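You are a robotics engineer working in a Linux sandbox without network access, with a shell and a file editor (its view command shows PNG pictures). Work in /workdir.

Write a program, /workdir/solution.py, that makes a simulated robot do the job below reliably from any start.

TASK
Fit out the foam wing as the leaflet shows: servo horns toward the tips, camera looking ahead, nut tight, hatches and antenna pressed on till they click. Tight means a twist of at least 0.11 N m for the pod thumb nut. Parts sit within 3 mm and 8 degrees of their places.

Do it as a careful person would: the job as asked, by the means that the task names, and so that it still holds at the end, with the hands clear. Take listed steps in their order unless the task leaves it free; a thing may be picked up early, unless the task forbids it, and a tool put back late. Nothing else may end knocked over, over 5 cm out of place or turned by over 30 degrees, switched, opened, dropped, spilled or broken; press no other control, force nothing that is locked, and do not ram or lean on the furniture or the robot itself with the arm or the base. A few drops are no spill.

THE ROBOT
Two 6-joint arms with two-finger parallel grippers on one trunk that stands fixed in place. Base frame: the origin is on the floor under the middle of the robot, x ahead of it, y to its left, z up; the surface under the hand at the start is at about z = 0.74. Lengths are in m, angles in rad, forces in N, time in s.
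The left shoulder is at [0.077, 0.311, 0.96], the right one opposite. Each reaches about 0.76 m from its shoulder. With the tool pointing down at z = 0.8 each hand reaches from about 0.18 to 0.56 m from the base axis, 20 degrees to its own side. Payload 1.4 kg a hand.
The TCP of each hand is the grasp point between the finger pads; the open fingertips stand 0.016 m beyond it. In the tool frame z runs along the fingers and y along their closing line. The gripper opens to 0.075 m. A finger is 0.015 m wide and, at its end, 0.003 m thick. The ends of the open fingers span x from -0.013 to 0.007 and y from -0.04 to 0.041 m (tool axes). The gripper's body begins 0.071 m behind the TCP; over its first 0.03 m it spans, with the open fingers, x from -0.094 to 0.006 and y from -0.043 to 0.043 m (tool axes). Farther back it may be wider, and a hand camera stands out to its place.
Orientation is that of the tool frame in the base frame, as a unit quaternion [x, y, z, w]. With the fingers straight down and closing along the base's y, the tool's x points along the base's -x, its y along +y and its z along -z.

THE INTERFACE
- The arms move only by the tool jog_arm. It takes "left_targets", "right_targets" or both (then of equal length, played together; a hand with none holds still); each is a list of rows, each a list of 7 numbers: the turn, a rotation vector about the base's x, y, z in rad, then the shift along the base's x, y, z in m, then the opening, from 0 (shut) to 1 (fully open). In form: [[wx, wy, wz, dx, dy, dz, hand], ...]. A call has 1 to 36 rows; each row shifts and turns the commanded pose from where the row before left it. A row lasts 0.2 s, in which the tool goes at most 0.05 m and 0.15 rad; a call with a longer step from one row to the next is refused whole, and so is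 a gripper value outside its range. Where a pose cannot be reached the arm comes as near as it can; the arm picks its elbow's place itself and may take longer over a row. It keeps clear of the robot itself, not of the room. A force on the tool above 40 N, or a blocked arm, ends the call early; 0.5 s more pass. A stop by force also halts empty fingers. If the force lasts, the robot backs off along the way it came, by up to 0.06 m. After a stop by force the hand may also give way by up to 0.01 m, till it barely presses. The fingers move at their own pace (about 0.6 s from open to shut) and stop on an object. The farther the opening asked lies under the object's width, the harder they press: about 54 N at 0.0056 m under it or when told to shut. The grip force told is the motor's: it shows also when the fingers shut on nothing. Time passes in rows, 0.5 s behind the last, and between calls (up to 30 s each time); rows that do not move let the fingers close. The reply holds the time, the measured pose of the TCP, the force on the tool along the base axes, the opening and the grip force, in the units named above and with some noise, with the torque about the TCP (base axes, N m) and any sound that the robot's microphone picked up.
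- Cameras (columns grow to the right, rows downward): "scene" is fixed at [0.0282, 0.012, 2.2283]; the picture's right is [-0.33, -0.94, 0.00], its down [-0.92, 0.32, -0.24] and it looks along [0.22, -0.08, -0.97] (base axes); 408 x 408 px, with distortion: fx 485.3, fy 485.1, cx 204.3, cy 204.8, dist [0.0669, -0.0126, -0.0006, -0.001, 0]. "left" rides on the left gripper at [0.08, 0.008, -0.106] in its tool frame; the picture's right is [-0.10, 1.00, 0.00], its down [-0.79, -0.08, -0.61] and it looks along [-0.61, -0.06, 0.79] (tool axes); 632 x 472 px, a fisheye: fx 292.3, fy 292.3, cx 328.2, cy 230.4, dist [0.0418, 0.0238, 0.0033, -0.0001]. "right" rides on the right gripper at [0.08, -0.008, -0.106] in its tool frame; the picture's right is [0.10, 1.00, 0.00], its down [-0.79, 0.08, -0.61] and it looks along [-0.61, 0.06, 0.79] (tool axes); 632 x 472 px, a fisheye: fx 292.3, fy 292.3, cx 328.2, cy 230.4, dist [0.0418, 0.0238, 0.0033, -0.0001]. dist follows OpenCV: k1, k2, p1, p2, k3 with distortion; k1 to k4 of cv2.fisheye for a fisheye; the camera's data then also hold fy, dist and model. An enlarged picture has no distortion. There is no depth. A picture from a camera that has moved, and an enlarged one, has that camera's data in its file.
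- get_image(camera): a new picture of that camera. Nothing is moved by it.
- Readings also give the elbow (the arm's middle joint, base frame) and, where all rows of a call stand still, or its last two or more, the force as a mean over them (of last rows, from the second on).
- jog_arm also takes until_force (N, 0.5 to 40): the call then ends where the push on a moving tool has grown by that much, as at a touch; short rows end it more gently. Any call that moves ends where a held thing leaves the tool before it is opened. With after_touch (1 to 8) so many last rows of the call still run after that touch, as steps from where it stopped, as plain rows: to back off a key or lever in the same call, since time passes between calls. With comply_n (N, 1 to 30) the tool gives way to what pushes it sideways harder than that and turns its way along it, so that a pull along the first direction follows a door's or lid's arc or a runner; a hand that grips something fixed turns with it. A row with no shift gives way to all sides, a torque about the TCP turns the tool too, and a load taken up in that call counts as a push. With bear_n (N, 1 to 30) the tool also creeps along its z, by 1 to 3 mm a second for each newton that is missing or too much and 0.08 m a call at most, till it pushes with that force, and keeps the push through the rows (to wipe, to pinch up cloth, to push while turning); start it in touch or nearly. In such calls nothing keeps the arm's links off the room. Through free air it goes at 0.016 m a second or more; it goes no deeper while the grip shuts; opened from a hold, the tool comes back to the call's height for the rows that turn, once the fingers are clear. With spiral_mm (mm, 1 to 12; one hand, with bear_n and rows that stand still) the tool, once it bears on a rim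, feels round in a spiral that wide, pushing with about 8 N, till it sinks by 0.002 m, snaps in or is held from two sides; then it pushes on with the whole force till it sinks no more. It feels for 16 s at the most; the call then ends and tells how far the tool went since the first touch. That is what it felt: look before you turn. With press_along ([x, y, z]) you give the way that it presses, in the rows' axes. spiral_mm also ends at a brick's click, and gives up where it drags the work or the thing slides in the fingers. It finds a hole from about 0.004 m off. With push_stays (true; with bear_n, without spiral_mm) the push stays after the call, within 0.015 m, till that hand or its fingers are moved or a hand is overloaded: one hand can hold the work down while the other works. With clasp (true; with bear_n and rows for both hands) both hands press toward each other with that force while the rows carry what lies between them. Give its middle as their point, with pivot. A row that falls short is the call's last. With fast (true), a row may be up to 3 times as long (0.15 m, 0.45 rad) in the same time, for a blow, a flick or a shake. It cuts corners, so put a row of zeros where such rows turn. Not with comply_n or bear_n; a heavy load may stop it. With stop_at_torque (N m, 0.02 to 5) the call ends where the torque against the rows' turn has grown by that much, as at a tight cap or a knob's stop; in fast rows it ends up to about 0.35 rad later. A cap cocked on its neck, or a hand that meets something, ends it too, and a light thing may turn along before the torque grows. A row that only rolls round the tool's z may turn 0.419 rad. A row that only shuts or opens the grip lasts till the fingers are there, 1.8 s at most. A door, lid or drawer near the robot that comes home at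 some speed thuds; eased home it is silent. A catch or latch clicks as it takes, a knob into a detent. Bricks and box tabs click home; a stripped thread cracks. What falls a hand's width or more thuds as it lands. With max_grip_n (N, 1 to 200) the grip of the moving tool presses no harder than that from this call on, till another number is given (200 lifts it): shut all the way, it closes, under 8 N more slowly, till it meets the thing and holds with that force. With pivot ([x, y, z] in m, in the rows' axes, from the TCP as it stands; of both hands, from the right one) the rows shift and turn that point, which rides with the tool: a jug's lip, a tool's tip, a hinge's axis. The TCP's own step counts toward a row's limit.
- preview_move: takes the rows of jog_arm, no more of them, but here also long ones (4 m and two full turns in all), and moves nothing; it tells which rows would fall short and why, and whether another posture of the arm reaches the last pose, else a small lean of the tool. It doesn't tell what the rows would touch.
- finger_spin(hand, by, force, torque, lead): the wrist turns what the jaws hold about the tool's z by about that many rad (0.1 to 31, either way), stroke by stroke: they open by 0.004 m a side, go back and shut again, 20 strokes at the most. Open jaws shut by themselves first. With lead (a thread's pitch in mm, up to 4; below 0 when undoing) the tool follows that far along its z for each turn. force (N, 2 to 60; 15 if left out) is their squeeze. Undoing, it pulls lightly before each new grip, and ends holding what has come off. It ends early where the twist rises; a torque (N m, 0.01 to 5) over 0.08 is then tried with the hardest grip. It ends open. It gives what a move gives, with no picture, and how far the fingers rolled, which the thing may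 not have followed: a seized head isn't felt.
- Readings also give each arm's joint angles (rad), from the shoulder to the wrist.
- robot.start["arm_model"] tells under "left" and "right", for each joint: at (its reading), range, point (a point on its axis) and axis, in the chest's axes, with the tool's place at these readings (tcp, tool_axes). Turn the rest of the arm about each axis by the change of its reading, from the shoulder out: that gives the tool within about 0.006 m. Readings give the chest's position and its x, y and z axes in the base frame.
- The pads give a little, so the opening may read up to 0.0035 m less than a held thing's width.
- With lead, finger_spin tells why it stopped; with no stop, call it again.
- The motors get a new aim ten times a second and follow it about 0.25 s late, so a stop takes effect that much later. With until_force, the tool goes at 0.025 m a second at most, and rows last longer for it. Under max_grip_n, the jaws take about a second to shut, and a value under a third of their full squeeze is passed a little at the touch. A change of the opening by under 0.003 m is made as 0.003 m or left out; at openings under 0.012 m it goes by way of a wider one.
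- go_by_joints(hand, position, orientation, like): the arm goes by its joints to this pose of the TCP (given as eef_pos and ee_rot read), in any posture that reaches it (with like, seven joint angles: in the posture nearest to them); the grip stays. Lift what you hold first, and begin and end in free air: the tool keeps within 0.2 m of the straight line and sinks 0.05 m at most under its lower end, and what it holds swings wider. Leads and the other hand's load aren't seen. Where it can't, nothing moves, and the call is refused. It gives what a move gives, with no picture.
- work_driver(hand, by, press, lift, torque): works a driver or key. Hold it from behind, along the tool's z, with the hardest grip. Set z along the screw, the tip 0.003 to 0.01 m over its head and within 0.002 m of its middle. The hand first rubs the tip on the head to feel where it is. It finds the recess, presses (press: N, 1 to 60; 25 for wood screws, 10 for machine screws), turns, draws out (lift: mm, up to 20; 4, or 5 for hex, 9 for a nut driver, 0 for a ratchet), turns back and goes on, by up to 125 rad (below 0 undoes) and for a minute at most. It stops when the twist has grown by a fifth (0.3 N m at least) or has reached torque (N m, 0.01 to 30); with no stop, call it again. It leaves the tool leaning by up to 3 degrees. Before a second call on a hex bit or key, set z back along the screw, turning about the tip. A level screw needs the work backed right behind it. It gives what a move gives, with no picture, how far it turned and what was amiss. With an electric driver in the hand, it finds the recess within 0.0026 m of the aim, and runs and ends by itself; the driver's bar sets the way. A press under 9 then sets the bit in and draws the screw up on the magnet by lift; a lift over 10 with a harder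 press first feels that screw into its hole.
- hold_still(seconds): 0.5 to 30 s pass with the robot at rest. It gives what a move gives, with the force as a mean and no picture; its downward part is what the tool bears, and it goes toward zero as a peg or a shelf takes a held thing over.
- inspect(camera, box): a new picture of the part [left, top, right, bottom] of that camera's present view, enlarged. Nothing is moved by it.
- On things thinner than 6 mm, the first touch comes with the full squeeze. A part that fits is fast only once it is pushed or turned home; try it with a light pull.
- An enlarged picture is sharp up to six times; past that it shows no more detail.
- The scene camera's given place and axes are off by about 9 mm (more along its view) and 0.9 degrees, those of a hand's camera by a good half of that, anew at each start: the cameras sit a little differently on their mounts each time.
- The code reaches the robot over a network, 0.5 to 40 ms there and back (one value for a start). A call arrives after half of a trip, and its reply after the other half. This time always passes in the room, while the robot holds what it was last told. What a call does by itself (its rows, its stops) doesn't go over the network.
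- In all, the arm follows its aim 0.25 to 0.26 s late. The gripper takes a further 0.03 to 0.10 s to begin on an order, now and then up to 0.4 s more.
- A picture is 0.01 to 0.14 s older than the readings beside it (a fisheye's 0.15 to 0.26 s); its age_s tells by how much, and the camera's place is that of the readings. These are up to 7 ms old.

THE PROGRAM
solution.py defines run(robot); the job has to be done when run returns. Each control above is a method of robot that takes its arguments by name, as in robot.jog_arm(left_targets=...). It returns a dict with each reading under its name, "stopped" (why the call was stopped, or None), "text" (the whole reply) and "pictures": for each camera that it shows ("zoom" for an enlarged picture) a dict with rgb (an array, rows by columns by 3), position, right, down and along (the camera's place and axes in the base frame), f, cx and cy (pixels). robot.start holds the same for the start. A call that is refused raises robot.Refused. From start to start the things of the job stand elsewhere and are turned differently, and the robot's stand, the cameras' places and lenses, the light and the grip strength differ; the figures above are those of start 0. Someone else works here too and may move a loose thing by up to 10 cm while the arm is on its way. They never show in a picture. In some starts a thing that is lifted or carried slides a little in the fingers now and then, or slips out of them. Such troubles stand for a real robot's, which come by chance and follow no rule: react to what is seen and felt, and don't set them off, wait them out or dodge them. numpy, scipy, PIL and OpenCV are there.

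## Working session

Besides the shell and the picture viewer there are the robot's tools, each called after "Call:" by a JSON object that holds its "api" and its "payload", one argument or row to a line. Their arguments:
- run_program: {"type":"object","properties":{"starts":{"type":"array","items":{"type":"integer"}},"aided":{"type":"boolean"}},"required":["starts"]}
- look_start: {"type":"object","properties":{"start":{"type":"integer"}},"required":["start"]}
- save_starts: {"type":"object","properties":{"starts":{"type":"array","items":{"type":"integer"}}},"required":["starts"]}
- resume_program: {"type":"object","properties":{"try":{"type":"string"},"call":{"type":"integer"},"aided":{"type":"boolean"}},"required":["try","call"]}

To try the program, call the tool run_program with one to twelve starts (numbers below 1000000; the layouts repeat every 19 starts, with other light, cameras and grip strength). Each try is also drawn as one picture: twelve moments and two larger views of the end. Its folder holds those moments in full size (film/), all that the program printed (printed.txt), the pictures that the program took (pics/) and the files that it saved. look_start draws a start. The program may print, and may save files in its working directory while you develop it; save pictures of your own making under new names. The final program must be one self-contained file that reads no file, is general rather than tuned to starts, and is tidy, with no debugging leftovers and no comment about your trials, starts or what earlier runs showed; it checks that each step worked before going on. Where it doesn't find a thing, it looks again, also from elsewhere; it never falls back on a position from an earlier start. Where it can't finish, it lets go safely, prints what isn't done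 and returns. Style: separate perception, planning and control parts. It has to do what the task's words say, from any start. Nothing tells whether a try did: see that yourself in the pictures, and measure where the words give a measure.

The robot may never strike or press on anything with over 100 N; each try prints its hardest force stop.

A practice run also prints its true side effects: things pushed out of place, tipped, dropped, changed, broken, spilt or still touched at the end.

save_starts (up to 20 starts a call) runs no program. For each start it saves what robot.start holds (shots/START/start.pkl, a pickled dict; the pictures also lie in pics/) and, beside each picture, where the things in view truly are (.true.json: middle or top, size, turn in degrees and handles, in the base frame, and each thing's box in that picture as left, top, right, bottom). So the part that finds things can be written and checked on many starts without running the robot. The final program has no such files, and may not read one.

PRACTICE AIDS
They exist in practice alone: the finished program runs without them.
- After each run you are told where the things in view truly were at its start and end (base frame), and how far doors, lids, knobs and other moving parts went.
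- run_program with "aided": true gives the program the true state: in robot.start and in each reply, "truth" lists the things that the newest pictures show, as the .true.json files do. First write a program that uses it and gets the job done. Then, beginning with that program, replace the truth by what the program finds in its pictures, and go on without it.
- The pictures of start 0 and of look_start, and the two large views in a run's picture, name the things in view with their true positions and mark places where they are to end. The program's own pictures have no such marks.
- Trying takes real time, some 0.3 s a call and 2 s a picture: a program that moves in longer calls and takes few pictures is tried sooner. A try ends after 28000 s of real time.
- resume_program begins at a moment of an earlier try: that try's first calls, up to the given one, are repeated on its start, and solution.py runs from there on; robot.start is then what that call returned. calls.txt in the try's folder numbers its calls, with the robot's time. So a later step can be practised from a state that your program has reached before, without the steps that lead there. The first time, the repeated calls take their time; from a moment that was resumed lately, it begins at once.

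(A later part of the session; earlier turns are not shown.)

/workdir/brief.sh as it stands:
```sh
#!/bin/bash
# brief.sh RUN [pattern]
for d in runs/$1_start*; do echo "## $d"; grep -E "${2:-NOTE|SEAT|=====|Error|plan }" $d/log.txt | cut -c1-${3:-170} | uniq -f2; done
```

```bash
cd /workdir; ./brief.sh 026 2>&1 | cut -c1-200 | head -120
```

```text
## runs/026_start0
[16 34s] ===== video transmitter real 73s cpu 29s mem 245
[16 34s] plan 2.8s video transmitter video transmitter 2.7 left tilt 30 head -92 open 37 short 0.0 > left tilt 30 head -89 open 32 short 8.8 tip (0.0 -2.4 6.2) w 28.0
[42 81s] SEAT video transmitter True out 0.4 0.60 (0.3 -0.1 0.1 | -1.2 0.1 -0.1) TRUE (-10.3 -71.8 24.0) yaw 0 tilt 0 z [13, 35]
[42 81s] ===== motor pod real 158s cpu 44s mem 268
[42 81s] plan 3.2s motor pod table 3.1 left tilt 15 head -3 open 31 short 0.0 > left tilt 15 head 45 open 26 short 0.0 tip (30.5 0.0 13.6) w 21.8
[59 114s] plan 0.1s motor pod motor pod 0.3 right tilt 15 head 45 open 31 short 0.0 > right tilt 15 head 1 open 26 short 0.0 tip (30.5 0.0 13.6) w 21.8
[84 148s] SEAT motor pod True out -0.2 0.78 (0.3 0.2 -0.7 | -0.3 -0.3 0.1) TRUE (129.0 0.8 42.0) yaw 1 tilt 0 z [27, 57]
[84 148s] ===== thumb nut real 262s cpu 70s mem 268
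[84 148s] plan 2.3s thumb nut thumb nut 0.7 right tilt 15 head -148 open 27 short 0.0 > right tilt 15 head 1 open 22 short 0.0 tip (-0.5 0.0 5.6) w 17.7
[95 169s] ===== over thumb nut real 290s cpu 75s mem 268
[110 187s] SEAT thumb nut True out 4.3 0.56 (0.0 -0.0 4.3 | 0.1 0.0 0.0) not in truth
[118 205s] SEAT thumb nut True out 2.7 0.51 (0.4 0.3 2.7 | -0.1 0.2 -0.0) not in truth
[125 223s] SEAT thumb nut True out 2.0 0.49 (0.7 0.5 1.9 | -0.2 0.3 0.0) not in truth
[132 245s] NOTE thumb nut: the nut does not show on the stud
[137 254s] SEAT thumb nut True out 3.5 0.53 (-0.1 -0.0 3.5 | -0.0 -0.1 -0.0) not in truth
[146 271s] SEAT thumb nut True out 2.2 0.53 (0.1 0.1 2.2 | -0.1 0.1 -0.0) not in truth
[148 276s] NOTE thumb nut: the fingers did not close on the nut
[152 279s] SEAT thumb nut True out 3.5 0.55 (-0.1 -0.0 3.5 | -0.0 -0.1 0.0) not in truth
[161 295s] SEAT thumb nut True out 3.1 0.50 (-0.0 -0.1 3.1 | -0.0 -0.0 -0.0) not in truth
[163 300s] NOTE thumb nut: the fingers did not close on the nut
[167 303s] SEAT thumb nut True out 3.6 0.53 (-0.1 -0.0 3.5 | -0.0 -0.1 -0.0) not in truth
[176 323s] SEAT thumb nut True out 2.8 0.52 (0.0 -0.0 2.8 | -0.1 0.1 0.0) not in truth
[178 328s] NOTE thumb nut: the fingers did not close on the nut
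[182 330s] SEAT thumb nut True out 3.7 0.53 (-0.1 -0.0 3.7 | -0.0 -0.1 -0.0) not in truth
[191 350s] SEAT thumb nut True out 3.6 0.53 (0.2 0.1 3.6 | -0.1 0.1 0.0) not in truth
[198 367s] SEAT thumb nut True out 3.9 0.55 (0.3 0.2 3.9 | -0.1 0.1 -0.0) not in truth
[205 383s] SEAT thumb nut True out 3.7 0.55 (0.1 0.0 3.7 | -0.1 0.1 -0.0) not in truth
[212 394s] SEAT thumb nut True out 2.7 0.67 (0.0 0.1 2.7 | 0.0 0.1 -0.0) not in truth
[219 411s] SEAT thumb nut True out 3.0 0.58 (0.1 0.0 3.0 | -0.1 0.1 -0.0) not in truth
[226 418s] SEAT thumb nut True out 2.9 0.57 (0.1 0.0 2.9 | -0.1 0.1 -0.0) not in truth
[233 424s] SEAT thumb nut True out 2.9 0.53 (0.3 0.1 2.9 | -0.1 0.1 -0.0) not in truth
[240 434s] SEAT thumb nut True out 1.8 0.74 (0.2 0.2 1.8 | -0.0 0.1 0.0) not in truth
[247 452s] SEAT thumb nut True out 2.3 0.58 (0.2 0.0 2.3 | -0.0 0.1 -0.0) not in truth
[254 467s] SEAT thumb nut True out 2.0 0.52 (0.2 -0.0 2.0 | -0.0 0.1 -0.0) not in truth
[261 477s] NOTE thumb nut: the nut does not show on the stud
[266 484s] SEAT thumb nut True out 1.0 0.65 (-0.0 -0.0 1.0 | -0.0 0.0 -0.0) not in truth
[275 506s] SEAT thumb nut True out 1.2 0.53 (-0.0 0.0 1.2 | -0.1 0.0 0.0) not in truth
[277 511s] ===== nut 1.2 real 1238s cpu 148s mem 278
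[283 528s] SEAT thumb nut True out 1.8 0.56 (-0.0 -0.0 1.8 | -0.0 0.0 -0.0) not in truth
[290 542s] SEAT thumb nut True out 1.7 0.59 (-0.1 0.0 1.6 | -0.1 0.0 0.0) not in truth
[297 556s] SEAT thumb nut True out 0.6 0.56 (-0.1 0.0 0.6 | -0.0 -0.0 -0.0) not in truth
[299 562s] ===== nut 0.6 real 1417s cpu 155s mem 278
[305 578s] SEAT thumb nut True out 0.7 0.55 (-0.1 -0.0 0.7 | -0.0 0.0 0.0) not in truth
[307 583s] ===== nut 0.7 real 1486s cpu 157s mem 278
[313 599s] SEAT thumb nut True out 0.3 0.59 (-0.1 -0.0 0.3 | -0.0 -0.0 0.0) not in truth
[315 603s] ===== nut 0.3 real 1558s cpu 158s mem 278
[321 620s] SEAT thumb nut True out 0.0 0.57 (-0.0 -0.0 0.0 | -0.0 -0.0 -0.0) not in truth
[323 624s] ===== nut 0.0 real 1627s cpu 160s mem 278
[329 640s] SEAT thumb nut True out -0.2 0.54 (-0.0 -0.0 -0.2 | -0.0 -0.0 -0.0) not in truth
[331 644s] ===== nut -0.2 real 1699s cpu 162s mem 278
[337 660s] SEAT thumb nut True out -0.5 0.54 (-0.0 -0.0 -0.5 | -0.1 -0.0 0.0) not in truth
[339 664s] ===== nut -0.5 real 1767s cpu 164s mem 278
[344 676s] ===== tail hatch real 1803s cpu 164s mem 278
[356 693s] plan 0.6s tail hatch tail hatch 0.8 right tilt 0 head -3 open 63 short 0.0 > right tilt 0 head -1 open 58 short 0.0 tip (-1.0 0.0 6.2) w 54.0
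[368 709s] ===== over tail hatch real 1868s cpu 170s mem 278
[383 739s] SEAT tail hatch True out 1.3 0.76 (0.2 -0.3 0.6 | 0.7 0.8 0.5) TRUE (59.0 0.0 36.0) yaw 1 tilt 0 z [28, 44]
[394 751s] SEAT tail hatch True out -0.4 0.77 (0.4 0.8 -1.7 | 1.4 1.1 0.9) TRUE (59.0 0.0 35.0) yaw 1 tilt 0 z [27, 43]
[405 764s] SEAT tail hatch True out 0.2 0.67 (0.5 0.7 -1.4 | 2.6 0.7 0.6) TRUE (59.0 0.0 35.0) yaw 1 tilt 0 z [27, 43]
[407 769s] plan 0.7s tail hatch tail hatch 0.9 right tilt 3 head 0 open 63 short 0.0 > right tilt 0 head -0 open 58 short 0.0 tip (-1.0 0.0 6.2) w 54.0
[410 771s] SEAT tail hatch True out -1.0 0.67 (0.8 0.3 -1.4 | -0.5 -0.4 0.0) TRUE (59.0 0.0 35.0) yaw 0 tilt 0 z [27, 43]
[420 782s] ===== over tail hatch real 2067s cpu 188s mem 278
[435 821s] ===== over tail hatch real 2190s cpu 201s mem 278
[444 857s] NOTE tail hatch: the wing is not to be found
[445 870s] NOTE tail hatch: the right arm did not arrive: it fell short
[446 872s] NOTE tail hatch: the right arm did not arrive: stopped in row 2 (right hand): the force on the tool passed its limit at 52 N (the readings are from after the s
[447 874s] NOTE tail hatch: the right arm did not arrive: stopped in row 3 (right hand): the force on the tool passed its limit at 42 N (the readings are from after the s
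[448 876s] NOTE tail hatch: the right arm did not arrive: it fell short
[449 877s] NOTE tail hatch: the right arm did not arrive: stopped in row 2 (right hand): the force on the tool passed its limit at 44 N (the readings are from after the s
[450 879s] NOTE tail hatch: the right arm did not arrive: it fell short
[450 879s] ===== nose hatch real 2356s cpu 231s mem 278
[451 881s] NOTE nose hatch: the right arm did not arrive: stopped in row 2 (right hand): the force on the tool passed its limit at 45 N (the readings are from after the s
[452 883s] NOTE nose hatch: the right arm did not arrive: it fell short
[453 885s] NOTE nose hatch: the right arm did not arrive: stopped in row 2 (right hand): the force on the tool passed its limit at 43 N (the readings are from after the s
[454 887s] NOTE nose hatch: the right arm did not arrive: it fell short
[455 889s] NOTE nose hatch: the right arm did not arrive: stopped in row 2 (right hand): the force on the tool passed its limit at 44 N (the readings are from after the s
[456 892s] NOTE nose hatch: the right arm did not arrive: stopped in row 4 (right hand): the force on the tool passed its limit at 43 N (the readings are from after the s
[457 894s] NOTE nose hatch: the right arm did not arrive: it fell short
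[458 896s] NOTE nose hatch: the right arm did not arrive: stopped in row 2 (right hand): the force on the tool passed its limit at 48 N (the readings are from after the s
[458 896s] ===== antenna real 2398s cpu 239s mem 278
[459 898s] NOTE antenna: the right arm did not arrive: stopped in row 4 (right hand): the force on the tool passed its limit at 40 N (the readings are from after the stop
    bad=[s.name for s in [SEATS[7]]+SEATS[9:] if not job.fit(s)]
    if time.time()-T0>ST.get('cap',3600): raise SystemError('time cap')
SystemError: time cap
## runs/026_start13
[16 33s] ===== video transmitter real 74s cpu 30s mem 251
[16 33s] plan 3.0s video transmitter video transmitter 1.9 left tilt 15 head -91 open 37 short 0.0 > left tilt 15 head -93 open 32 short 8.8 tip (0.0 1.1 5.1) w 28.0
[53 91s] SEAT video transmitter True out 0.8 0.58 (0.1 -0.1 0.5 | -0.6 0.4 -0.1) TRUE (-10.5 -71.5 24.0) yaw -1 tilt 0 z [13, 35]
[53 91s] ===== motor pod real 183s cpu 47s mem 273
[53 91s] plan 0.7s motor pod motor pod 0.9 left tilt 30 head -1 open 31 short 0.0 > left tilt 30 head -3 open 26 short 0.0 tip (32.6 0.0 7.4) w 21.8
[91 139s] SEAT motor pod True out -0.2 0.77 (0.9 0.0 -0.7 | -0.1 -0.4 0.5) TRUE (130.1 0.5 42.0) yaw 1 tilt 0 z [27, 57]
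[91 139s] ===== thumb nut real 271s cpu 62s mem 273
[91 139s] plan 2.6s thumb nut thumb nut 0.7 right tilt 15 head 57 open 27 short 0.0 > right tilt 15 head -3 open 22 short 0.0 tip (-0.5 0.0 5.6) w 17.7
[103 165s] ===== over thumb nut real 307s cpu 71s mem 273
[118 188s] SEAT thumb nut True out 4.1 0.60 (0.0 0.0 4.1 | -0.0 0.1 -0.0) not in truth
[126 205s] SEAT thumb nut True out 3.5 0.52 (0.0 -0.1 3.5 | 0.0 0.0 0.0) not in truth
[128 211s] NOTE thumb nut: the fingers did not close on the nut
[132 214s] SEAT thumb nut True out 4.3 0.55 (-0.1 -0.0 4.3 | -0.0 -0.1 0.0) not in truth
[141 230s] SEAT thumb nut True out 3.3 0.54 (-0.0 -0.1 3.3 | 0.0 -0.0 0.0) not in truth
[143 236s] NOTE thumb nut: the fingers did not close on the nut
[147 238s] SEAT thumb nut True out 4.3 0.55 (-0.0 -0.0 4.3 | 0.0 -0.1 0.0) not in truth
[156 257s] SEAT thumb nut True out 1.8 0.53 (0.1 0.0 1.8 | 0.0 0.1 0.0) not in truth
[163 274s] NOTE thumb nut: the nut does not show on the stud
[168 283s] SEAT thumb nut True out 3.9 0.53 (-0.1 -0.0 3.8 | -0.0 -0.1 -0.0) not in truth
[177 300s] SEAT thumb nut True out 3.3 0.53 (0.1 0.0 3.3 | -0.0 -0.0 -0.0) not in truth
[179 305s] NOTE thumb nut: the fingers did not close on the nut
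[183 308s] SEAT thumb nut True out 3.9 0.54 (-0.0 0.0 3.9 | -0.0 -0.1 0.0) not in truth
[192 325s] SEAT thumb nut True out 3.5 0.53 (0.1 0.1 3.5 | -0.0 -0.0 -0.0) not in truth
[199 343s] SEAT thumb nut True out 1.9 0.51 (-0.0 -0.1 1.9 | 0.0 0.1 0.0) not in truth
[206 359s] SEAT thumb nut True out 1.3 0.51 (-0.0 -0.1 1.3 | 0.1 0.1 -0.0) not in truth
[208 364s] ===== nut 1.3 real 803s cpu 119s mem 273
[214 386s] SEAT thumb nut True out 0.9 0.52 (0.0 -0.1 0.9 | 0.0 0.1 -0.0) not in truth
[216 390s] ===== nut 0.9 real 895s cpu 121s mem 273
[222 413s] SEAT thumb nut True out 0.6 0.50 (0.0 -0.1 0.6 | 0.0 0.1 -0.0) not in truth
[224 417s] ===== nut 0.6 real 985s cpu 123s mem 273
[230 440s] SEAT thumb nut True out 0.1 0.51 (0.0 -0.1 0.1 | 0.0 0.1 -0.0) not in truth
[232 444s] ===== nut 0.1 real 1082s cpu 125s mem 273
[238 466s] SEAT thumb nut True out -0.2 0.49 (0.0 -0.1 -0.2 | 0.0 0.1 -0.0) not in truth
[240 470s] ===== nut -0.2 real 1194s cpu 127s mem 273
[246 493s] SEAT thumb nut True out -0.6 0.50 (0.0 -0.1 -0.6 | 0.0 0.1 -0.0) not in truth
```

```bash
cd /workdir; cat src/k_job.py
```

```text
# ======================================================================================
# Control: the job
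# ======================================================================================


SNAP_FORCE, STEADYING_FORCE = 30, 6     # N
TIGHT = 0.15                            # N m
UPRIGHT = 10 * DEG
NUT_OPENING = 26


def sits_well(part):
    return standing_out(part, part.kind.shape.corners).max() < 2.3 and np.linalg.norm(misfit(part.kind, part.seat, part.frame)[:2]) < 2


def focus_on(kind, frame, border=12):
    return apply(frame, kind.shape.middle), kind.shape.extent + border


class Job:
    def __init__(self, rig):
        self.rig, self.arms, self.scene, self.planner = rig, rig.arms, rig.scene, rig.planner
        self.done = []      # the seats that are finished

    # ---- finding things

    def survey(self):
        """Calibrates both hands and finds the wing, the leaflet, the trays and the parts."""
        self.arms["right"].park()
        for arm in self.arms.values():
            arm.other.park()
            self.calibrate(arm)
            self.survey_tray(arm)

    def calibrate(self, arm):
        scene, calibration, hand = self.scene, self.rig.calibration, arm.hand
        for y, swing in ((60, 10), (20, 10), (160, -10), (160, 35)):
            arm.travel(shift(290, SIDE[hand] * y, 960) @ turn(Z, -SIDE[hand] * swing * DEG) @ DOWNWARD)
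            shots = arm.shoot((apply(arm.tool, (-10, 0, 0)), 55))
            calibration.mounts[hand], support = fit_mount([Picture(shot) for shot in shots], scene.nominal_mounts[hand], round(arm.width))
            view = scene.observe(hand, shots, arm.width, [])
            if support > 0.5 and (scene.wing_seen or scene.find_anew(view, "wing")):
                scene.balance[hand] = foam_balance(view, scene.wing)
                if scene.leaflet is None:
                    scene.leaflet, _ = search_leaflet(view, scene.wing)
                return
        raise Trouble(f"the {hand} camera does not find the wing")

    def survey_tray(self, arm):
        scene, name, used = self.scene, TRAYS[arm.hand].name, []
        centre = apply(scene.wing, (0, SIDE[arm.hand] * 340, 0))
        for _ in range(3):
            view = arm.look_at(centre, 310, [(centre + 75 * way * X, 110) for way in (-1, 1)], used)
            used.append(unit(centre - view.camera[:3, 3]))
            if name in self.rig.calibration.known or scene.find_anew(view, name, SIDE[arm.hand]):
                centre = self.rig.calibration.place(name)[:3, 3]
                parts = [part for part in scene.parts if part.kind.tray == arm.hand]
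                scene.search(view, parts, centre)
                if all(part.score > LIKELY for part in parts):
                    return

    def look_around(self, point, distance, radius, used):
        """A new view of a point, by the hand that has it best in reach."""
        arm = min(self.arms.values(), key=lambda arm: np.linalg.norm(point - self.rig.calibration.kinematics[arm.hand].base))
        arm.other.park()
        view = arm.look_at(point, distance, [(point, radius)], used)
        if view is None:
            raise Trouble("there is no place to look from")
        used.append(unit(point - view.camera[:3, 3]))
        return view

    def find(self, part):
        """Looks for a part: near where it was last, then over its tray, then over the whole table."""
        scene, tray = self.scene, self.rig.calibration.place(TRAYS[part.kind.tray].name)[:3, 3]
        places = [(np.r_[part.lost_at[:2], TABLE], 230)] * 2 if part.lost_at is not None else []
        places += [(tray, 290)] * 2 + [(apply(scene.wing, (x, y, 0)), 300) for x in (-40, 130) for y in (130, -130, 380, -380)]
        used = []
        for number, (point, distance) in enumerate(places):
            used = used if number and np.allclose(point, places[number - 1][0]) else []
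            scene.search(self.look_around(point, distance, 0.45 * distance, used), [part], point)
            if part.score > (SURE if number < 2 else LIKELY):
                return
        if not part.lies:
            raise Trouble(f"the {part.name} is not to be found")

    def find_lettering(self, part):
        """Looks at a part from other sides until it is known which way up it lies."""
        used = [-Z]
        for _ in range(4):
            if not part.oriented:
                point, radius = focus_on(part.kind, self.scene.where(part))
                self.scene.locate(self.look_around(point, 170, radius, used), part)
        part.oriented = True

    def find_wing(self):
        used = []
        for _ in range(3):
            view = self.look_around(self.scene.wing[:3, 3], 340, 150, used)
            if self.scene.wing_seen or self.scene.find_anew(view, "wing"):
                return
        raise Trouble("the wing is not to be found")

    # ---- taking a part

    def choose(self, seat):
        """The part for a seat and its next carry."""
        parts = [part for part in self.scene.parts if part.name == seat.kind and part.seat not in self.done]
        for part in parts:
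            if not any(other.lies for other in parts):
                self.find(part)
        plans = []
        for part in sorted((part for part in parts if part.lies), key=lambda part: part.seat is None):
            if all(carry.cost > 2 for carry, _ in plans):
                plans.append((self.planner.plan(part, seat), part))
        carry, part = min(plans, key=lambda pair: pair[0].cost)
        if not carry.take:
            raise Trouble(f"there is no way to bring the {seat.kind} to its place")
        return part, carry

    def approach(self, part, hold):
        """Looks at a part from close by.  Gives the hold as it is to be, or None if it needs a new plan."""
        arm, scene = self.arms[hold.hand], self.scene
        arm.other.park()
        arm.opening = hold.opening
        arm.travel(shift(*35 * way_out(hold.tool)) @ hold.tool @ shift(0, 0, -20))
        view = arm.look(focus_on(part.kind, hold.frame, 20))
        if not (scene.check_seat(view, part) if part.seat else scene.locate(view, part)):
            scene.lose(part, hold.frame[:3, 3])
            scene.search(view, [part], part.lost_at)
            return None
        scene.review(view, part)
        if not part.oriented:
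            self.find_lettering(part)
            return None
        return self.planner.still_fits(part, hold)

    def reach_around(self, arm, tool, name):
        """Lowers the open fingers around a thing."""
        for height, stride in ((16, 20), (6, 6), (0, 4)):
            arm.move(shift(*height * way_out(tool)) @ tool, stride=stride)
        arm.settle(tool, 1.2, 3)
        if gap(arm.tool, tool)[0] > 4:
            raise Trouble(f"the fingers did not get around the {name}")

    def take(self, part, hold):
        arm = self.arms[hold.hand]
        self.reach_around(arm, hold.tool, part.name)
        arm.set_opening(0)
        if not -4 < arm.width - hold.width < 2:
            part.score = 0.0
            raise Trouble(f"the fingers did not close on the {part.name}")
        planned = inv(hold.symmetry @ hold.grasp)
        part.taken_from = None if part.seat else hold.frame
        part.bearer = hold.hand
        part.frame = part.gripped = slipped(planned, slip_between(planned, inv(arm.tool) @ hold.frame))
        part.seat, part.clicked, part.score, arm.grip_width = None, False, 0.75, hold.width
        arm.rise(45)

    # ---- leaving a part

    def look_at_load(self, arm, part):
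        return arm.look(focus_on(part.kind, arm.tool @ part.frame))

    def let_go(self, arm, part, hold):
        self.scene.lay(part, hold.frame @ hold.symmetry)
        arm.set_opening(hold.opening)
        arm.rise(45, way_out(arm.tool))

    def set_down(self, part, frame=None):
        """Sets a held part down on the table, in the given pose if it can be."""
        arm = self.arms[part.bearer]
        hold = None if frame is None else self.planner.leaving(part, arm.grip_width, frame, self.planner.obstacles())[1]
        for _ in range(3):
            hold = hold or self.planner.put_aside(part, arm.grip_width)
            if hold is None:
                raise Trouble(f"there is no way to set the {part.name} down")
            arm.travel(shift(0, 0, 30) @ hold.tool)
            self.look_at_load(arm, part)
            if hold := self.planner.leaving(part, arm.grip_width, hold.frame, self.planner.obstacles())[1]:
                arm.move(shift(0, 0, 10) @ hold.tool, stride=10)
                arm.move(shift(0, 0, 2) @ hold.tool, stride=4)
                arm.move(shift(0, 0, -1.5) @ hold.tool, stride=2)
                self.let_go(arm, part, hold)
                return
        raise Trouble(f"the {part.name} keeps slipping")

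    def hold_for(self, part, seat):
        arm = self.arms[part.bearer]
        _, hold = self.planner.leaving(part, arm.grip_width, self.scene.wing @ seat.frame, self.planner.obstacles(), seat)
        if hold is None:
            raise Trouble(f"the {part.name} cannot be put in as it is held")
        return hold

    def misfit(self, arm, part, seat):
        return misfit(part.kind, seat, inv(self.scene.wing) @ arm.tool @ part.frame)

    def steer(self, arm, part, seat, aim, lean=(0, 0, 0), rows=2):
        """Moves a held part toward a point (x, y, z) off its seat, leaning by a rotation vector."""
        at, wing = self.misfit(arm, part, seat), pose(rotation=self.scene.wing[:3, :3])
        righting = (lean - at[3:]) * (np.abs(lean - at[3:]) * part.kind.shape.extent > 0.25) * (1, 1, part.kind.turns < 8)
        foot = apply(self.scene.wing @ shift(*at[:3]) @ seat.frame, (0, 0, 0))
        goal = shift(*foot) @ wing @ from_step(np.r_[aim - at[:3], righting]) @ inv(wing) @ shift(*-foot) @ arm.tool
        arm.move(goal, stride=max(gap(goal, arm.tool)[0] / (rows - 0.1), 0.1))
        return self.misfit(arm, part, seat)

    def line_up(self, arm, part, seat, corner):
        """Brings a held part to the mouth of its seat."""
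        for number, (aim, lean) in enumerate(way_in(seat, corner)):
            at = self.steer(arm, part, seat, aim, lean, 4 if number in (0, 3) else 3)
            if number == 0 or number == 1 and seat.fit not in ("pocket", "slot"):
                self.look_at_load(arm, part)
        return at

    def lower_in(self, arm, part, seat, at, corner, depth):
        """Lowers a held part from the mouth of its seat to a height over it; tells whether it is caught."""
        aside = at[:2] + 0.5 * corner if seat.fit in ("pocket", "slot") else np.zeros(2)
        at = self.steer(arm, part, seat, np.r_[aside, max(seat.rim - 3, depth - 1)], rows=4)
        at = self.steer(arm, part, seat, np.r_[at[:2], depth - 1], rows=3)
        if at[2] > depth + 1 and seat.fit in ("pocket", "slot"):
            at = self.steer(arm, part, seat, np.r_[at[:2] - corner, depth - 1])
        return at[2] < seat.caught - 1.5

    def snap_on(self, arm, part, seat):
        """Feels a held part onto its clips and presses it home; tells whether it went on."""
        self.steer(arm, part, seat, np.r_[0, 0, seat.rim - 2], rows=3)
        part.clicked = arm.bear(SNAP_FORCE, spiral_mm=3)
        self.rig.calibration.loosen("wing", 2, 0.6)
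        self.look_at_load(arm, part)
        at = self.misfit(arm, part, seat)
        return part.clicked or at[2] < seat.caught - 1.5 and np.linalg.norm(at[:2]) < 2

    def screw_on(self, arm, part, seat):
        """Sets the nut on the stud and gives it a first turn; tells whether it has stayed on."""
        self.steer(arm, part, seat, np.r_[0, 0, seat.caught - 1], rows=3)
        arm.move(*self.planner.rolls(arm.hand, arm.tool, 1, arm.width)[:36], bear_n=3)
        self.rig.calibration.loosen("wing", 4, 3)
        self.look_at_load(arm, part)
        at = self.misfit(arm, part, seat)
        return np.linalg.norm(at[:2]) < 2 and abs(at[2] - seat.caught) < 2.2

    def hover(self, arm, part, seat):
        """Brings a held part over its seat and measures where it is."""
        hold = self.hold_for(part, seat)
        goal = shift(0, 0, seat.rim + 22 - hold.short) @ hold.tool
        arm.travel(self.planner.rolls(arm.hand, goal, -1, arm.width)[:18][-1] if seat.fit == "thread" else goal)
        view = self.look_at_load(arm, part)
        return self.scene.wing_seen or self.scene.find_anew(view, "wing")

    def insert(self, part, seat):
        """Brings a held part into its seat until it is caught there, and lets it go."""
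        arm = self.arms[part.bearer]
        for attempt, corner in enumerate(np.array([(1, 1), (-1, -1), (1, 1), (1, -1), (-1, 1)])):
            seen = self.hover(arm, part, seat)
            if not seen:
                self.find_wing()
                self.hover(arm, part, seat)
            if not seen or attempt > (0 if part.kind.thin else 1):
                self.watch_from_side(arm, part)
            hold = self.hold_for(part, seat)
            at = self.line_up(arm, part, seat, corner)
            if seat.fit == "thread":
                caught = self.screw_on(arm, part, seat)
            elif seat.fit == "click" and arm.tool[2, 2] < -math.cos(UPRIGHT):
                caught = self.snap_on(arm, part, seat)
            else:
                caught = self.lower_in(arm, part, seat, at, corner, max(hold.short - 3, 0))
            self.rig.calibration.loosen("wing", 1.8, 0.5)
            if caught:
                self.let_go(arm, part, hold)
                part.bearer, part.frame, part.seat, part.askew = "wing", seat.frame @ hold.symmetry, seat, False
                return
            arm.rise(20)
        raise Trouble(f"the {part.name} does not go in")

    def watch_from_side(self, arm, part):
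        """Has the other hand's camera measure how a part is held."""
        tool, used = arm.tool, []
        point, radius = focus_on(part.kind, tool @ part.frame)
        across = tool[:3, 1] * np.sign(tool[:3, 1] @ (point - self.rig.calibration.kinematics[arm.other.hand].base))
        for _ in range(2):
            view = arm.other.look_at(point, 280, [(point, radius)], used, unit(across - 0.6 * Z))
            if view is None or self.scene.wing_seen and self.scene.watch_load(view, part, arm.tool):
                break
            used.append(unit(point - view.camera[:3, 3]))
        arm.other.park()

    # ---- making sure of a part in its seat

    def examine(self, part, afresh=False):
        """Measures how a part lies in its seat, from where a hand is or else from other places."""
        scene, used = self.scene, []
        point, radius = focus_on(part.kind, scene.where(part))
        arm = min(self.arms.values(), key=lambda arm: np.linalg.norm(arm.tool[:3, 3] - point))
        if np.linalg.norm(arm.tool[:3, 3] - point) < 130:
            used.append(unit(point - apply(arm.tool, self.rig.calibration.mounts[arm.hand][:3, 3])))
            if not afresh:
                view = arm.look((point, radius))
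                if scene.wing_seen and scene.check_seat(view, part):
                    return
        for _ in range(2):
            view = self.look_around(point, 200, radius, used)
            if (scene.wing_seen or scene.find_anew(view, "wing")) and scene.check_seat(view, part):
                return
        scene.lose(part, point)
        raise Trouble(f"the {part.name} is not in its place")

    def press(self, part, force):
        """Presses with shut fingers on a part in its seat, where it stands out the most."""
        knob = part.kind.knobs[standing_out(part, part.kind.knobs).argmax()]
        hand, tool = self.planner.touch([apply(self.scene.where(part), knob)])
        if hand is None:
            raise Trouble(f"there is no way to press on the {part.name}")
        arm = self.arms[hand]
        arm.other.park()
        arm.opening = 0
        arm.travel(shift(0, 0, 25) @ tool)
        before = self.scene.wing
        arm.look(focus_on(part.kind, self.scene.where(part)))
        self.touch_down(arm, self.scene.wing @ inv(before) @ tool)
        part.clicked |= arm.bear(force)
        self.rig.calibration.loosen("wing", 1.5, 0.4)
        arm.rise(45)
        arm.set_opening(45)

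    def touch_down(self, arm, tool):
        for height in (8, 3, -1):
            arm.move(shift(0, 0, height) @ tool, stride=5)

    def secure(self, part, seat):
        """Checks a part that has been let go, and presses it if need be; tells whether it is home."""
        for attempt in range(3):
            self.examine(part)
            if not sits_well(part) and not part.clicked:
                self.examine(part, afresh=True)
            if sits_well(part) and (part.clicked or seat.fit != "click"):
                return True
            if attempt == 2 or np.linalg.norm(misfit(part.kind, seat, part.frame)[:2]) > 2.5:
                break
            self.press(part, SNAP_FORCE if seat.fit == "click" else 6)
        part.askew = not part.clicked
        return part.clicked

    # ---- the nut

    def steady_wing(self, arm, stroke):
        """Has a hand hold the wing down, clear of the other hand's stroke."""
        tool = self.planner.steadying(arm.hand, arm.other.hand, stroke)
        if tool is None:
            raise Trouble("there is no way to hold the wing")
        arm.opening = 0
        arm.travel(shift(0, 0, 25) @ tool)
        self.touch_down(arm, tool)
        arm.bear(STEADYING_FORCE, push_stays=True)

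    def nut_height(self, arm, part):
        self.rig.calibration.loosen("wing", 2, 1)
        view = arm.look(focus_on(part.kind, self.scene.where(part), 16))
        if not (self.scene.wing_seen and self.scene.check_seat(view, part)):
            raise Trouble("the nut does not show on the stud")
        return misfit(part.kind, part.seat, part.frame)[2]

    def tighten(self, part, seat):
        """Runs the nut down the stud stroke by stroke until it is tight, while the other hand holds the wing."""
        self.examine(part)
        heights = [misfit(part.kind, seat, part.frame)[2]]
        hand = max(HANDS, key=lambda hand: min(len(self.planner.stroke(hand, heights[0])), 32) - (hand == "left"))
        arm = self.arms[hand]
        arm.other.park()
        arm.opening = NUT_OPENING
        arm.travel(shift(0, 0, 8) @ (stroke := self.planner.stroke(hand, heights[0]))[0])
        self.steady_wing(arm.other, stroke)
        for _ in range(40):
            heights.append(self.nut_height(arm, part))
            stroke = self.planner.stroke(hand, heights[-1])
            arm.move(stroke[0], stride=3)
            arm.set_opening(0)
            if abs(arm.width - part.kind.shape.high[0] * 2) > 3.5:
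                raise Trouble("the fingers did not close on the nut")
            tight = self.turn_nut(arm, stroke, heights)
            arm.set_opening(NUT_OPENING)
            if tight:
                break
            arm.move(*shift(0, 0, 8) @ np.array([arm.tool, *self.planner.rolls(hand, arm.tool, -1, NUT_OPENING)[1:]])[:len(stroke)])
        arm.rise(45)
        arm.other.rise(45)
        return tight

    def turn_nut(self, arm, stroke, heights):
        """One stroke with the nut in the grip; tells whether it has come tight."""
        stroke = self.planner.rolls(arm.hand, arm.tool, 1, arm.width)[:len(stroke)]
        stalled = len(heights) > 3 and heights[-3] - heights[-1] < 0.2
        if heights[-1] > 1.3:
            arm.move(*stroke, stop_at_torque=2 * TIGHT, **{"bear_n": 3} if stalled else {})
            return False
        for _ in range(2):
            if "torque" not in (arm.move(*stroke, swing=0.05, stop_at_torque=TIGHT) or ""):
                return False
            stroke = self.planner.rolls(arm.hand, arm.tool, 1, arm.width)[:6]
        return True

    # ---- the wing

    def place_wing(self):
        """Slides the wing to where all its seats are in reach, unless it lies there."""
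        if (goal := self.planner.wing_goal()) is None or not (hold := self.planner.wing_carry(goal).take):
            return
        arm, calibration = self.arms[hold.hand], self.rig.calibration
        arm.other.park()
        arm.opening = FULL_OPENING
        arm.travel(shift(0, 0, 45) @ hold.tool)
        view = arm.look()
        if not (self.scene.wing_seen or self.scene.find_anew(view, "wing")):
            self.find_wing()
            raise Trouble("the wing is not where it was")
        self.reach_around(arm, self.scene.wing @ hold.grasp, "wing")
        arm.set_opening(FUSELAGE_WIDTH - 4)
        arm.move(goal @ hold.grasp, stride=10, swing=0.04)
        arm.set_opening(FULL_OPENING)
        arm.rise(45)
        calibration.put("wing", goal)
        view = arm.look()
        if not (self.scene.wing_seen or self.scene.find_anew(view, "wing")):
            self.find_wing()

    # ---- the order of work

    def carry(self, seat):
        """Takes the part for a seat one carry further."""
        part, carry = self.choose(seat)
        if hold := self.approach(part, carry.take):
            self.take(part, hold)
            if carry.seat is None:
                self.set_down(part, carry.leave.frame)
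            else:
                self.insert(part, carry.seat)

    def advance(self, seat):
        """Takes the work on a seat one step further; tells whether the seat is finished."""
        part = self.scene.occupant(seat)
        if part is None or part.askew:
            self.place_wing()
            self.carry(seat)
            part = self.scene.occupant(seat)
        if part is None or part.askew:
            return False
        return self.tighten(part, seat) if seat.fit == "thread" else self.secure(part, seat)

    def recover(self):
        """Frees both hands and lifts them clear."""
        for arm in self.arms.values():
            part = self.scene.load(arm.hand)
            if not part and arm.tool[2, 3] < TABLE + 70 and arm.width > 2:
                arm.set_opening(max(arm.opening, arm.width + 8))
            if arm.tool[2, 3] < TABLE + 70:
                arm.rise(50)
            if part:
                self.set_down(part)

    def fit(self, seat):
        for _ in range(8):
            try:
                self.recover()
                if self.advance(seat):
                    self.done.append(seat)
                    return True
            except Trouble as trouble:
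                self.note(f"{seat.name}: {trouble}")
        return False

    def note(self, text):
        print(text)


def run(robot):
    job = Job(Rig(robot))
    job.survey()
    for seat in SEATS:
        job.fit(seat)
```

```bash
cd /workdir; cat src/j_arm.py; cat lib/devrun.py
```

```text
# ======================================================================================
# Control: the arms and their cameras
# ======================================================================================


class Trouble(Exception):
    """A step did not work as planned."""


class Rig:
    """The robot, with what is known of it and of the scene."""

    def __init__(self, robot):
        self.robot, self.reply, self.clicks = robot, robot.start, 0
        chest = np.array(robot.start["chest position"])
        kinematics = {hand: Kinematics(robot.start["arm_model"][hand], chest) for hand in HANDS}
        mounts = {hand: inv(tool_pose(robot.start, hand)) @ camera_pose(robot.start["pictures"][hand]) for hand in HANDS}
        self.calibration = Calibration(kinematics, dict(mounts), ["wing"] + [tray.name for tray in TRAYS.values()])
        self.scene = Scene(self.calibration, mounts)
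        self.planner = Planner(self.scene)
        self.arms = {hand: Arm(self, hand, Picture(robot.start["pictures"][hand])) for hand in HANDS}

    def call(self, control, **arguments):
        try:
            reply = getattr(self.robot, control)(**arguments)
        except self.robot.Refused as refusal:
            raise Trouble(f"{control} was refused: {refusal}") from refusal
        if "left_eef_pos" in reply:
            self.reply = reply
        self.clicks += any("heard" in line and "click" in line for line in reply["text"].splitlines())
        return reply


class Arm:
    """One arm.  Poses are true ones; the calibration turns them into what the motors read."""
    ROW_SHIFT, ROW_TURN, MOST_ROWS = 45.0, 0.14, 36

    def __init__(self, rig, hand, lens):
        self.rig, self.hand, self.lens = rig, hand, lens
        self.opening = FULL_OPENING     # as last asked for
        self.grip_width = 0.0           # of what the fingers hold

    @property
    def other(self):
        return next(arm for arm in self.rig.arms.values() if arm is not self)

    @property
    def read(self):
        return tool_pose(self.rig.reply, self.hand)

    @property
    def tool(self):
        return self.rig.calibration.tool(self.hand, self.read)

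    @property
    def width(self):
        return 1000 * self.rig.reply[f"{self.hand}_gripper_width"]

    @property
    def force(self):
        return np.array(self.rig.reply[f"{self.hand}_contact_force"])

    def as_obstacles(self):
        part = self.rig.scene.load(self.hand)
        load = [(part.kind.shape, self.tool @ part.frame)] if part else []
        return arm_obstacles(self.rig.calibration.kinematics[self.hand], self.tool, self.width) + load

    def jog(self, steps, **options):
        """Sends steps (shift, rotation vector) as rows; tells why they were stopped, if they were."""
        rows = [[*map(float, step[3:]), *(float(value) / 1000 for value in step[:3]), self.opening / FULL_OPENING] for step in steps]
        for first in range(0, len(rows), self.MOST_ROWS):
            reply = self.rig.call("jog_arm", **{f"{self.hand}_targets": rows[first:first + self.MOST_ROWS]}, **options)
            self.mind_load()
            if reply["stopped"]:
                return reply["stopped"]
        return None

    def mind_load(self):
        part = self.rig.scene.load(self.hand)
        if part and self.width < max(0.4 * self.grip_width, self.grip_width - 12):
            self.rig.scene.lose(part, self.tool[:3, 3])
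            raise Trouble(f"the {part.name} slipped out of the fingers")

    def steps_through(self, tools, stride, swing):
        """Even steps from where the arm is through a list of poses."""
        reads = np.array([self.read, *self.rig.calibration.reading(self.hand, np.array(tools))])
        turns = Rotation.from_matrix(reads[:, :3, :3])
        effort = np.maximum(np.linalg.norm(np.diff(reads[:, :3, 3], axis=0), axis=1) / stride,
                            (turns[1:] * turns[:-1].inv()).magnitude() / swing)
        along = np.r_[0, np.cumsum(effort + 1e-6)]
        marks = np.linspace(0, along[-1], math.ceil(along[-1]) + 1)
        places, turns = np.c_[[np.interp(marks, along, column) for column in reads[:, :3, 3].T]].T, Slerp(along, turns)(marks)
        return np.c_[np.diff(places, axis=0), (turns[1:] * turns[:-1].inv()).as_rotvec()]

    def move(self, *tools, stride=ROW_SHIFT, swing=ROW_TURN, **options):
        return self.jog(self.steps_through(tools, stride, swing), **options)

    def settle(self, tool, tolerance, tries=3):
        """Corrects the arm's place until the fingertips are within a tolerance of where they should be."""
        for _ in range(tries):
            distance, angle = gap(self.tool @ shift(0, 0, TIP), tool @ shift(0, 0, TIP))
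            if distance < tolerance and angle < 0.02 * tolerance:
                break
            self.move(tool)

    def route(self, goal):
        return self.rig.planner.route(self.hand, self.tool, goal, max(self.width, self.opening), self.other.as_obstacles())

    def travel(self, goal):
        """Goes to a pose by a route that is clear of everything."""
        if max(gap(self.tool, goal) * np.array([1, 100])) < 4:
            return
        route = self.route(goal)
        if route is None:
            raise Trouble(f"there is no free way for the {self.hand} arm")
        stopped = self.move(*route)
        if stopped or max(gap(self.tool, goal) * np.array([1, 100])) > 25:
            raise Trouble(f"the {self.hand} arm did not arrive: {stopped or 'it fell short'}")

    def park(self):
        if gap(self.tool, goal := self.rig.planner.parking(self.hand))[0] > 20:
            self.travel(goal)

    def set_opening(self, opening, **options):
        self.opening = float(np.clip(opening, 0, FULL_OPENING))
        self.jog([np.zeros(6)], **options)

    def bear(self, force, seconds=1.6, **options):
        """Presses along the tool; tells whether something clicked."""
        clicks = self.rig.clicks
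        self.jog([np.zeros(6)] * round(seconds / 0.2), bear_n=force, **options)
        return self.rig.clicks > clicks

    def shoot(self, *focuses):
        """A picture, and an enlarged one of each (point, radius)."""
        time.sleep(0.35)        # pictures are older than the readings
        shots = [self.rig.call("get_image", camera=self.hand)["pictures"][self.hand]]
        back = inv(self.rig.calibration.camera(self.hand, self.read))
        for point, radius in focuses:
            local = apply(back, point)
            if self.lens.holds(local):
                half = int(np.clip(radius / self.lens.pixel_size(local), 53, 200))
                centre = np.clip(self.lens.project(local), half, self.lens.size - half).astype(int)
                box = [*(centre - half).tolist(), *(centre + half).tolist()]
                shots.insert(0, self.rig.call("inspect", camera=self.hand, box=box)["pictures"]["zoom"])
        return shots

    def look(self, *focuses):
        return self.rig.scene.observe(self.hand, self.shoot(*focuses), self.width, self.other.as_obstacles())

    def look_at(self, point, distance, focuses, used=(), along=-Z):
        """Goes to where the camera sees a point well and looks; gives None if there is no such place."""
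        others = self.other.as_obstacles()
        choices = [self.rig.planner.viewpoint(self.hand, point, distance * farther, others, used, along) + (farther,)
                   for farther in (1, 1.25, 1.6, 2)]
        for _, tool, _ in sorted(choices, key=lambda choice: choice[0] + 2.5 * choice[2]):
            if tool is not None and self.route(tool) is not None:
                self.travel(tool)
                return self.look(*focuses)
        return None

    def rise(self, height, way=Z):
        self.move(shift(*height * way) @ self.tool, stride=15)


"""development wrapper: logging, annotated pictures, checkpoints"""
import core, os, traceback, glob, resource
from cal import *
from core import Rig, Arm, Job
T0=time.time(); ST=dict(calls=0,t=0,n=0,rig=None,verbose=True)
def log(*a):
    with open('log.txt','a') as f: print(f"[{ST['calls']} {ST['t']:.0f}s]",*a,file=f)
def guarded(fn):
    def run(robot):
        try: fn(robot)
        except Exception: log(traceback.format_exc()); print('CRASH',traceback.format_exc()[-300:])
    return run
def f6(s): return '('+' '.join(f'{x:.1f}' for x in s[:3])+' | '+' '.join(f'{x/DEG:.1f}' for x in s[3:])+')'
def f3(s): return '('+' '.join(f'{x:.1f}' for x in s)+')'
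def wrap_method(cls,name):
    def deco(fn):
        orig=getattr(cls,name); setattr(cls,name,lambda self,*a,**k:fn(orig,self,*a,**k))
    return deco
@wrap_method(Rig,'call')
def _(orig,rig,control,**k):
    if time.time()-T0>ST.get('cap',3600): raise SystemError('time cap')
    ST['calls']+=1; r=orig(rig,control,**k)
    if 't' in r: ST['t']=r['t']
    if 'truth' in r: ST['truth']=r['truth']
    if control not in('get_image','inspect'):
        h=k.get('hand') or ('left' if 'left_targets' in k else 'right'); a=rig.arms[h]; rows=np.array(k.get(h+'_targets',[[0]*7]))
        extra=[l for l in r['text'].split('\n') if not l.startswith(('left_','right_','t:','chest','truth')) and 'joints allow' not in l]
        log(h[0].upper(),control[:6] if control!='jog_arm' else f'{len(rows)}r',f3(rows[:,3:6].sum(0)*1000),'->',f3(a.tool[:3,3]),'F',f3(a.force),f'w{a.width:.1f}','Tz %.2f'%r[h+'_wrist_torque'][2] if 'stop_at_torque' in k else '',rel(h),{x:y for x,y in k.items() if 'targets' not in x} or '',' '.join(extra)[:400])
    return r
def snapshot(view,scene,tag='',extra=[]):
    items=[(WING,scene.wing)]*('wing' in scene.calibration.known)+[(TRAY,f) for _,f in scene.trays()]+scene.lying()+extra
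    items=[(s,inv(view.camera)@f) for s,f in items]; p=scene.load(view.hand); ims=[]
    for pic in view.pictures:
        im=draw(pic,items,1,view.blockers)
        own=[(b[0],b[1]) for b in view.blockers]
        im=draw(pic,own[:1],1,view.blockers[1:],im=im); im=draw(pic,own[1:],1,view.blockers[:1],im=im)
        ims.append(np.pad(im,((0,632-im.shape[0]),(0,632-im.shape[1]),(0,0))) if im.shape[0]<632 else im[:632,:632])
    os.makedirs('an',exist_ok=True); cv2.imwrite(f"an/{ST['calls']:04d}{tag}.jpg",np.hstack(ims)[...,::-1],[cv2.IMWRITE_JPEG_QUALITY,88])
@wrap_method(Scene,'observe')
def _(orig,scene,hand,shots,opening,others):
    p=scene.load(hand); before=p and p.frame; C=scene.calibration; read=camera_pose(shots[-1])@inv(scene.nominal_mounts[hand]); rel0=inv(scene.wing)@C.tool(hand,read)
    os.makedirs('obs',exist_ok=True); pickle.dump((scene,hand,[{k:v for k,v in s.items() if k!='rgb'}|{'rgb':cv2.imencode('.jpg',s['rgb'][...,::-1],[1,97])[1]} for s in shots],opening,others),open(f"obs/{ST['calls']:04d}.pkl",'wb'))
    v=orig(scene,hand,shots,opening,others); rel1=inv(scene.wing)@C.tool(hand,read); ST['view']=v
    log('look',hand[0].upper(),'wing' if scene.wing_seen else 'NO WING',f6(np.r_[rel1[:3,3]-rel0[:3,3],rotvec(rel1@inv(rel0))]),*(['load %.2f'%p.score,f6(as_step(p.frame@inv(before))),rel(hand),true_rel(p.name,ST['seat'].frame[:3,3]) if rel(hand) else ''] if p else []))
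    snapshot(v,scene); return v
@wrap_method(Scene,'locate')
def _(orig,scene,view,part,*a,**k):
    b=scene.where(part); t=time.time(); ok=orig(scene,view,part,*a,**k); log('locate %.1fs'%(time.time()-t),part.name,ok,'%.2f'%part.score,f6(as_step(inv(b)@scene.where(part))),'up %.2f'%scene.where(part)[2,2],'oriented',part.oriented)
    snapshot(view,scene); return ok
_lc=core.lettering_contrast
def lc(view,kind,frame):
    c=_lc(view,kind,frame)
    if c is not None: log('lettering',kind.colour,'up %.1f'%frame[2,2],'%.3f'%c)
    return c
core.lettering_contrast=lc
@wrap_method(Scene,'check_seat')
def _(orig,scene,view,part):
    r=orig(scene,view,part); log('SEAT',part.seat.name,r,'out %.1f'%standing_out(part,part.kind.shape.corners).max(),'%.2f'%part.score,f6(misfit(part.kind,part.seat,part.frame)),true_rel(part.name,part.seat.frame[:3,3])); snapshot(view,scene); return r
@wrap_method(Scene,'watch_load')
def _(orig,scene,view,part,tool):
    b=part.frame; r=orig(scene,view,part,tool); log('watch',r,f6(as_step(inv(PADS)@part.frame@inv(b)@PADS))); snapshot(view,scene,extra=[(part.kind.shape,tool@part.frame)]); return r
@wrap_method(Scene,'search')
def _(orig,scene,view,parts,*a,**k):
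    t=time.time(); orig(scene,view,parts,*a,**k); log('search %.0fs'%(time.time()-t),' '.join(f"{p.name[:5]}:{p.score:.2f}"+('*' if p.bearer and p.frame[2,2]<0.95 else '') for p in parts)); snapshot(view,scene)
def tl(h): return '%s tilt %.0f head %.0f open %.0f short %.1f'%(h.hand,np.arccos(min(-h.tool[2,2],1))/DEG,heading(h.tool@inv(DOWNWARD))/DEG,h.opening,h.short)
@wrap_method(Planner,'plan')
def _(orig,pl,part,seat,*a,**k):
    t=time.time(); c=orig(pl,part,seat,*a,**k)
    log('plan %.1fs'%(time.time()-t),seat.name,c.seat.name if c.seat else 'table','%.1f'%c.cost,*([tl(c.take),'>',tl(c.leave),'tip',f3(apply(c.take.grasp,(0,0,TIP))),'w',c.take.width] if c.take else [])); return c
Job.note=lambda job,text:log('NOTE',text)
def rel(h):
    job=ST.get('job'); p=job and job.scene.load(h)
    if not p or not ST.get('seat'): return ''
    m=min((job.misfit(job.arms[h],p,s) for s in SEATS if s.kind==p.name),key=lambda m:np.linalg.norm(m[:3]))
    return 'rel '+f6(m) if np.linalg.norm(m[:2])<30 else ''
def checkpoint(job,tag):
    rig=job.rig; robot,rig.robot=rig.robot,None; reply=rig.reply; rig.reply={k:v for k,v in reply.items() if k!='pictures'}
    os.makedirs('cp',exist_ok=True); pickle.dump(job,open(f"cp/{ST['calls']:04d}_{tag.replace(' ','_')}.pkl",'wb')); rig.robot=robot
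    log('=====',tag,'real %.0fs cpu %.0fs mem %d'%(time.time()-T0,time.process_time(),resource.getrusage(0).ru_maxrss/1024))
@wrap_method(Job,'fit')
def _(orig,job,seat,*a,**k):
    checkpoint(job,seat.name); ST['seat']=seat; ST['job']=job; return orig(job,seat,*a,**k)
def resume(robot,path):
    job=pickle.load(open(path,'rb')); job.rig.robot=robot; ST['calls']=int(os.path.basename(path)[:4])
    if 'left_eef_pos' in robot.start: job.rig.reply=robot.start
    for p in job.scene.parts:
        if p.seat: p.seat=seat(p.seat.name)
    job.done=[seat(s.name) for s in job.done]; ST['job']=job
    return job
def seat(name): return next(s for s in SEATS if s.name==name)
def true_rel(kind,near=None):
    T=ST.get('truth')
    if not T: return ''
    w=next((t for t in T if t['name']=='foam wing'),None) or ST.get('wing_truth')
    if not w: return 'no wing'
    ST['wing_truth']=w; W=shift(w['centre'][0]*1000,w['centre'][1]*1000,740)@turn(Z,(w['yaw']+90)*DEG)
    c=[t for t in T if NAMES.get(t['name'])==kind]
    if not c: return 'not in truth'
    t=min(c,key=lambda t:np.linalg.norm(apply(inv(W),np.array(t['centre'])*1000)-(near if near is not None else 0)))
    return 'TRUE %s yaw %.0f tilt %.0f z %s'%(f3(apply(inv(W),np.array(t['centre'])*1000)+(2,0,0)),wrap(t['yaw']-w['yaw'],360),t['tilt'],[round(z*1000-740) for z in t['foot_top_z']])
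@wrap_method(Job,'hover')
def _(orig,job,arm,part,seat):
    r=orig(job,arm,part,seat)
    if seat.fit in('thread','click'): checkpoint(job,'over '+seat.name)
    return r
@wrap_method(Job,'turn_nut')
def _(orig,job,arm,stroke,heights):
    if heights[-1]<1.5: checkpoint(job,'nut %.1f'%heights[-1])
    return orig(job,arm,stroke,heights)
```

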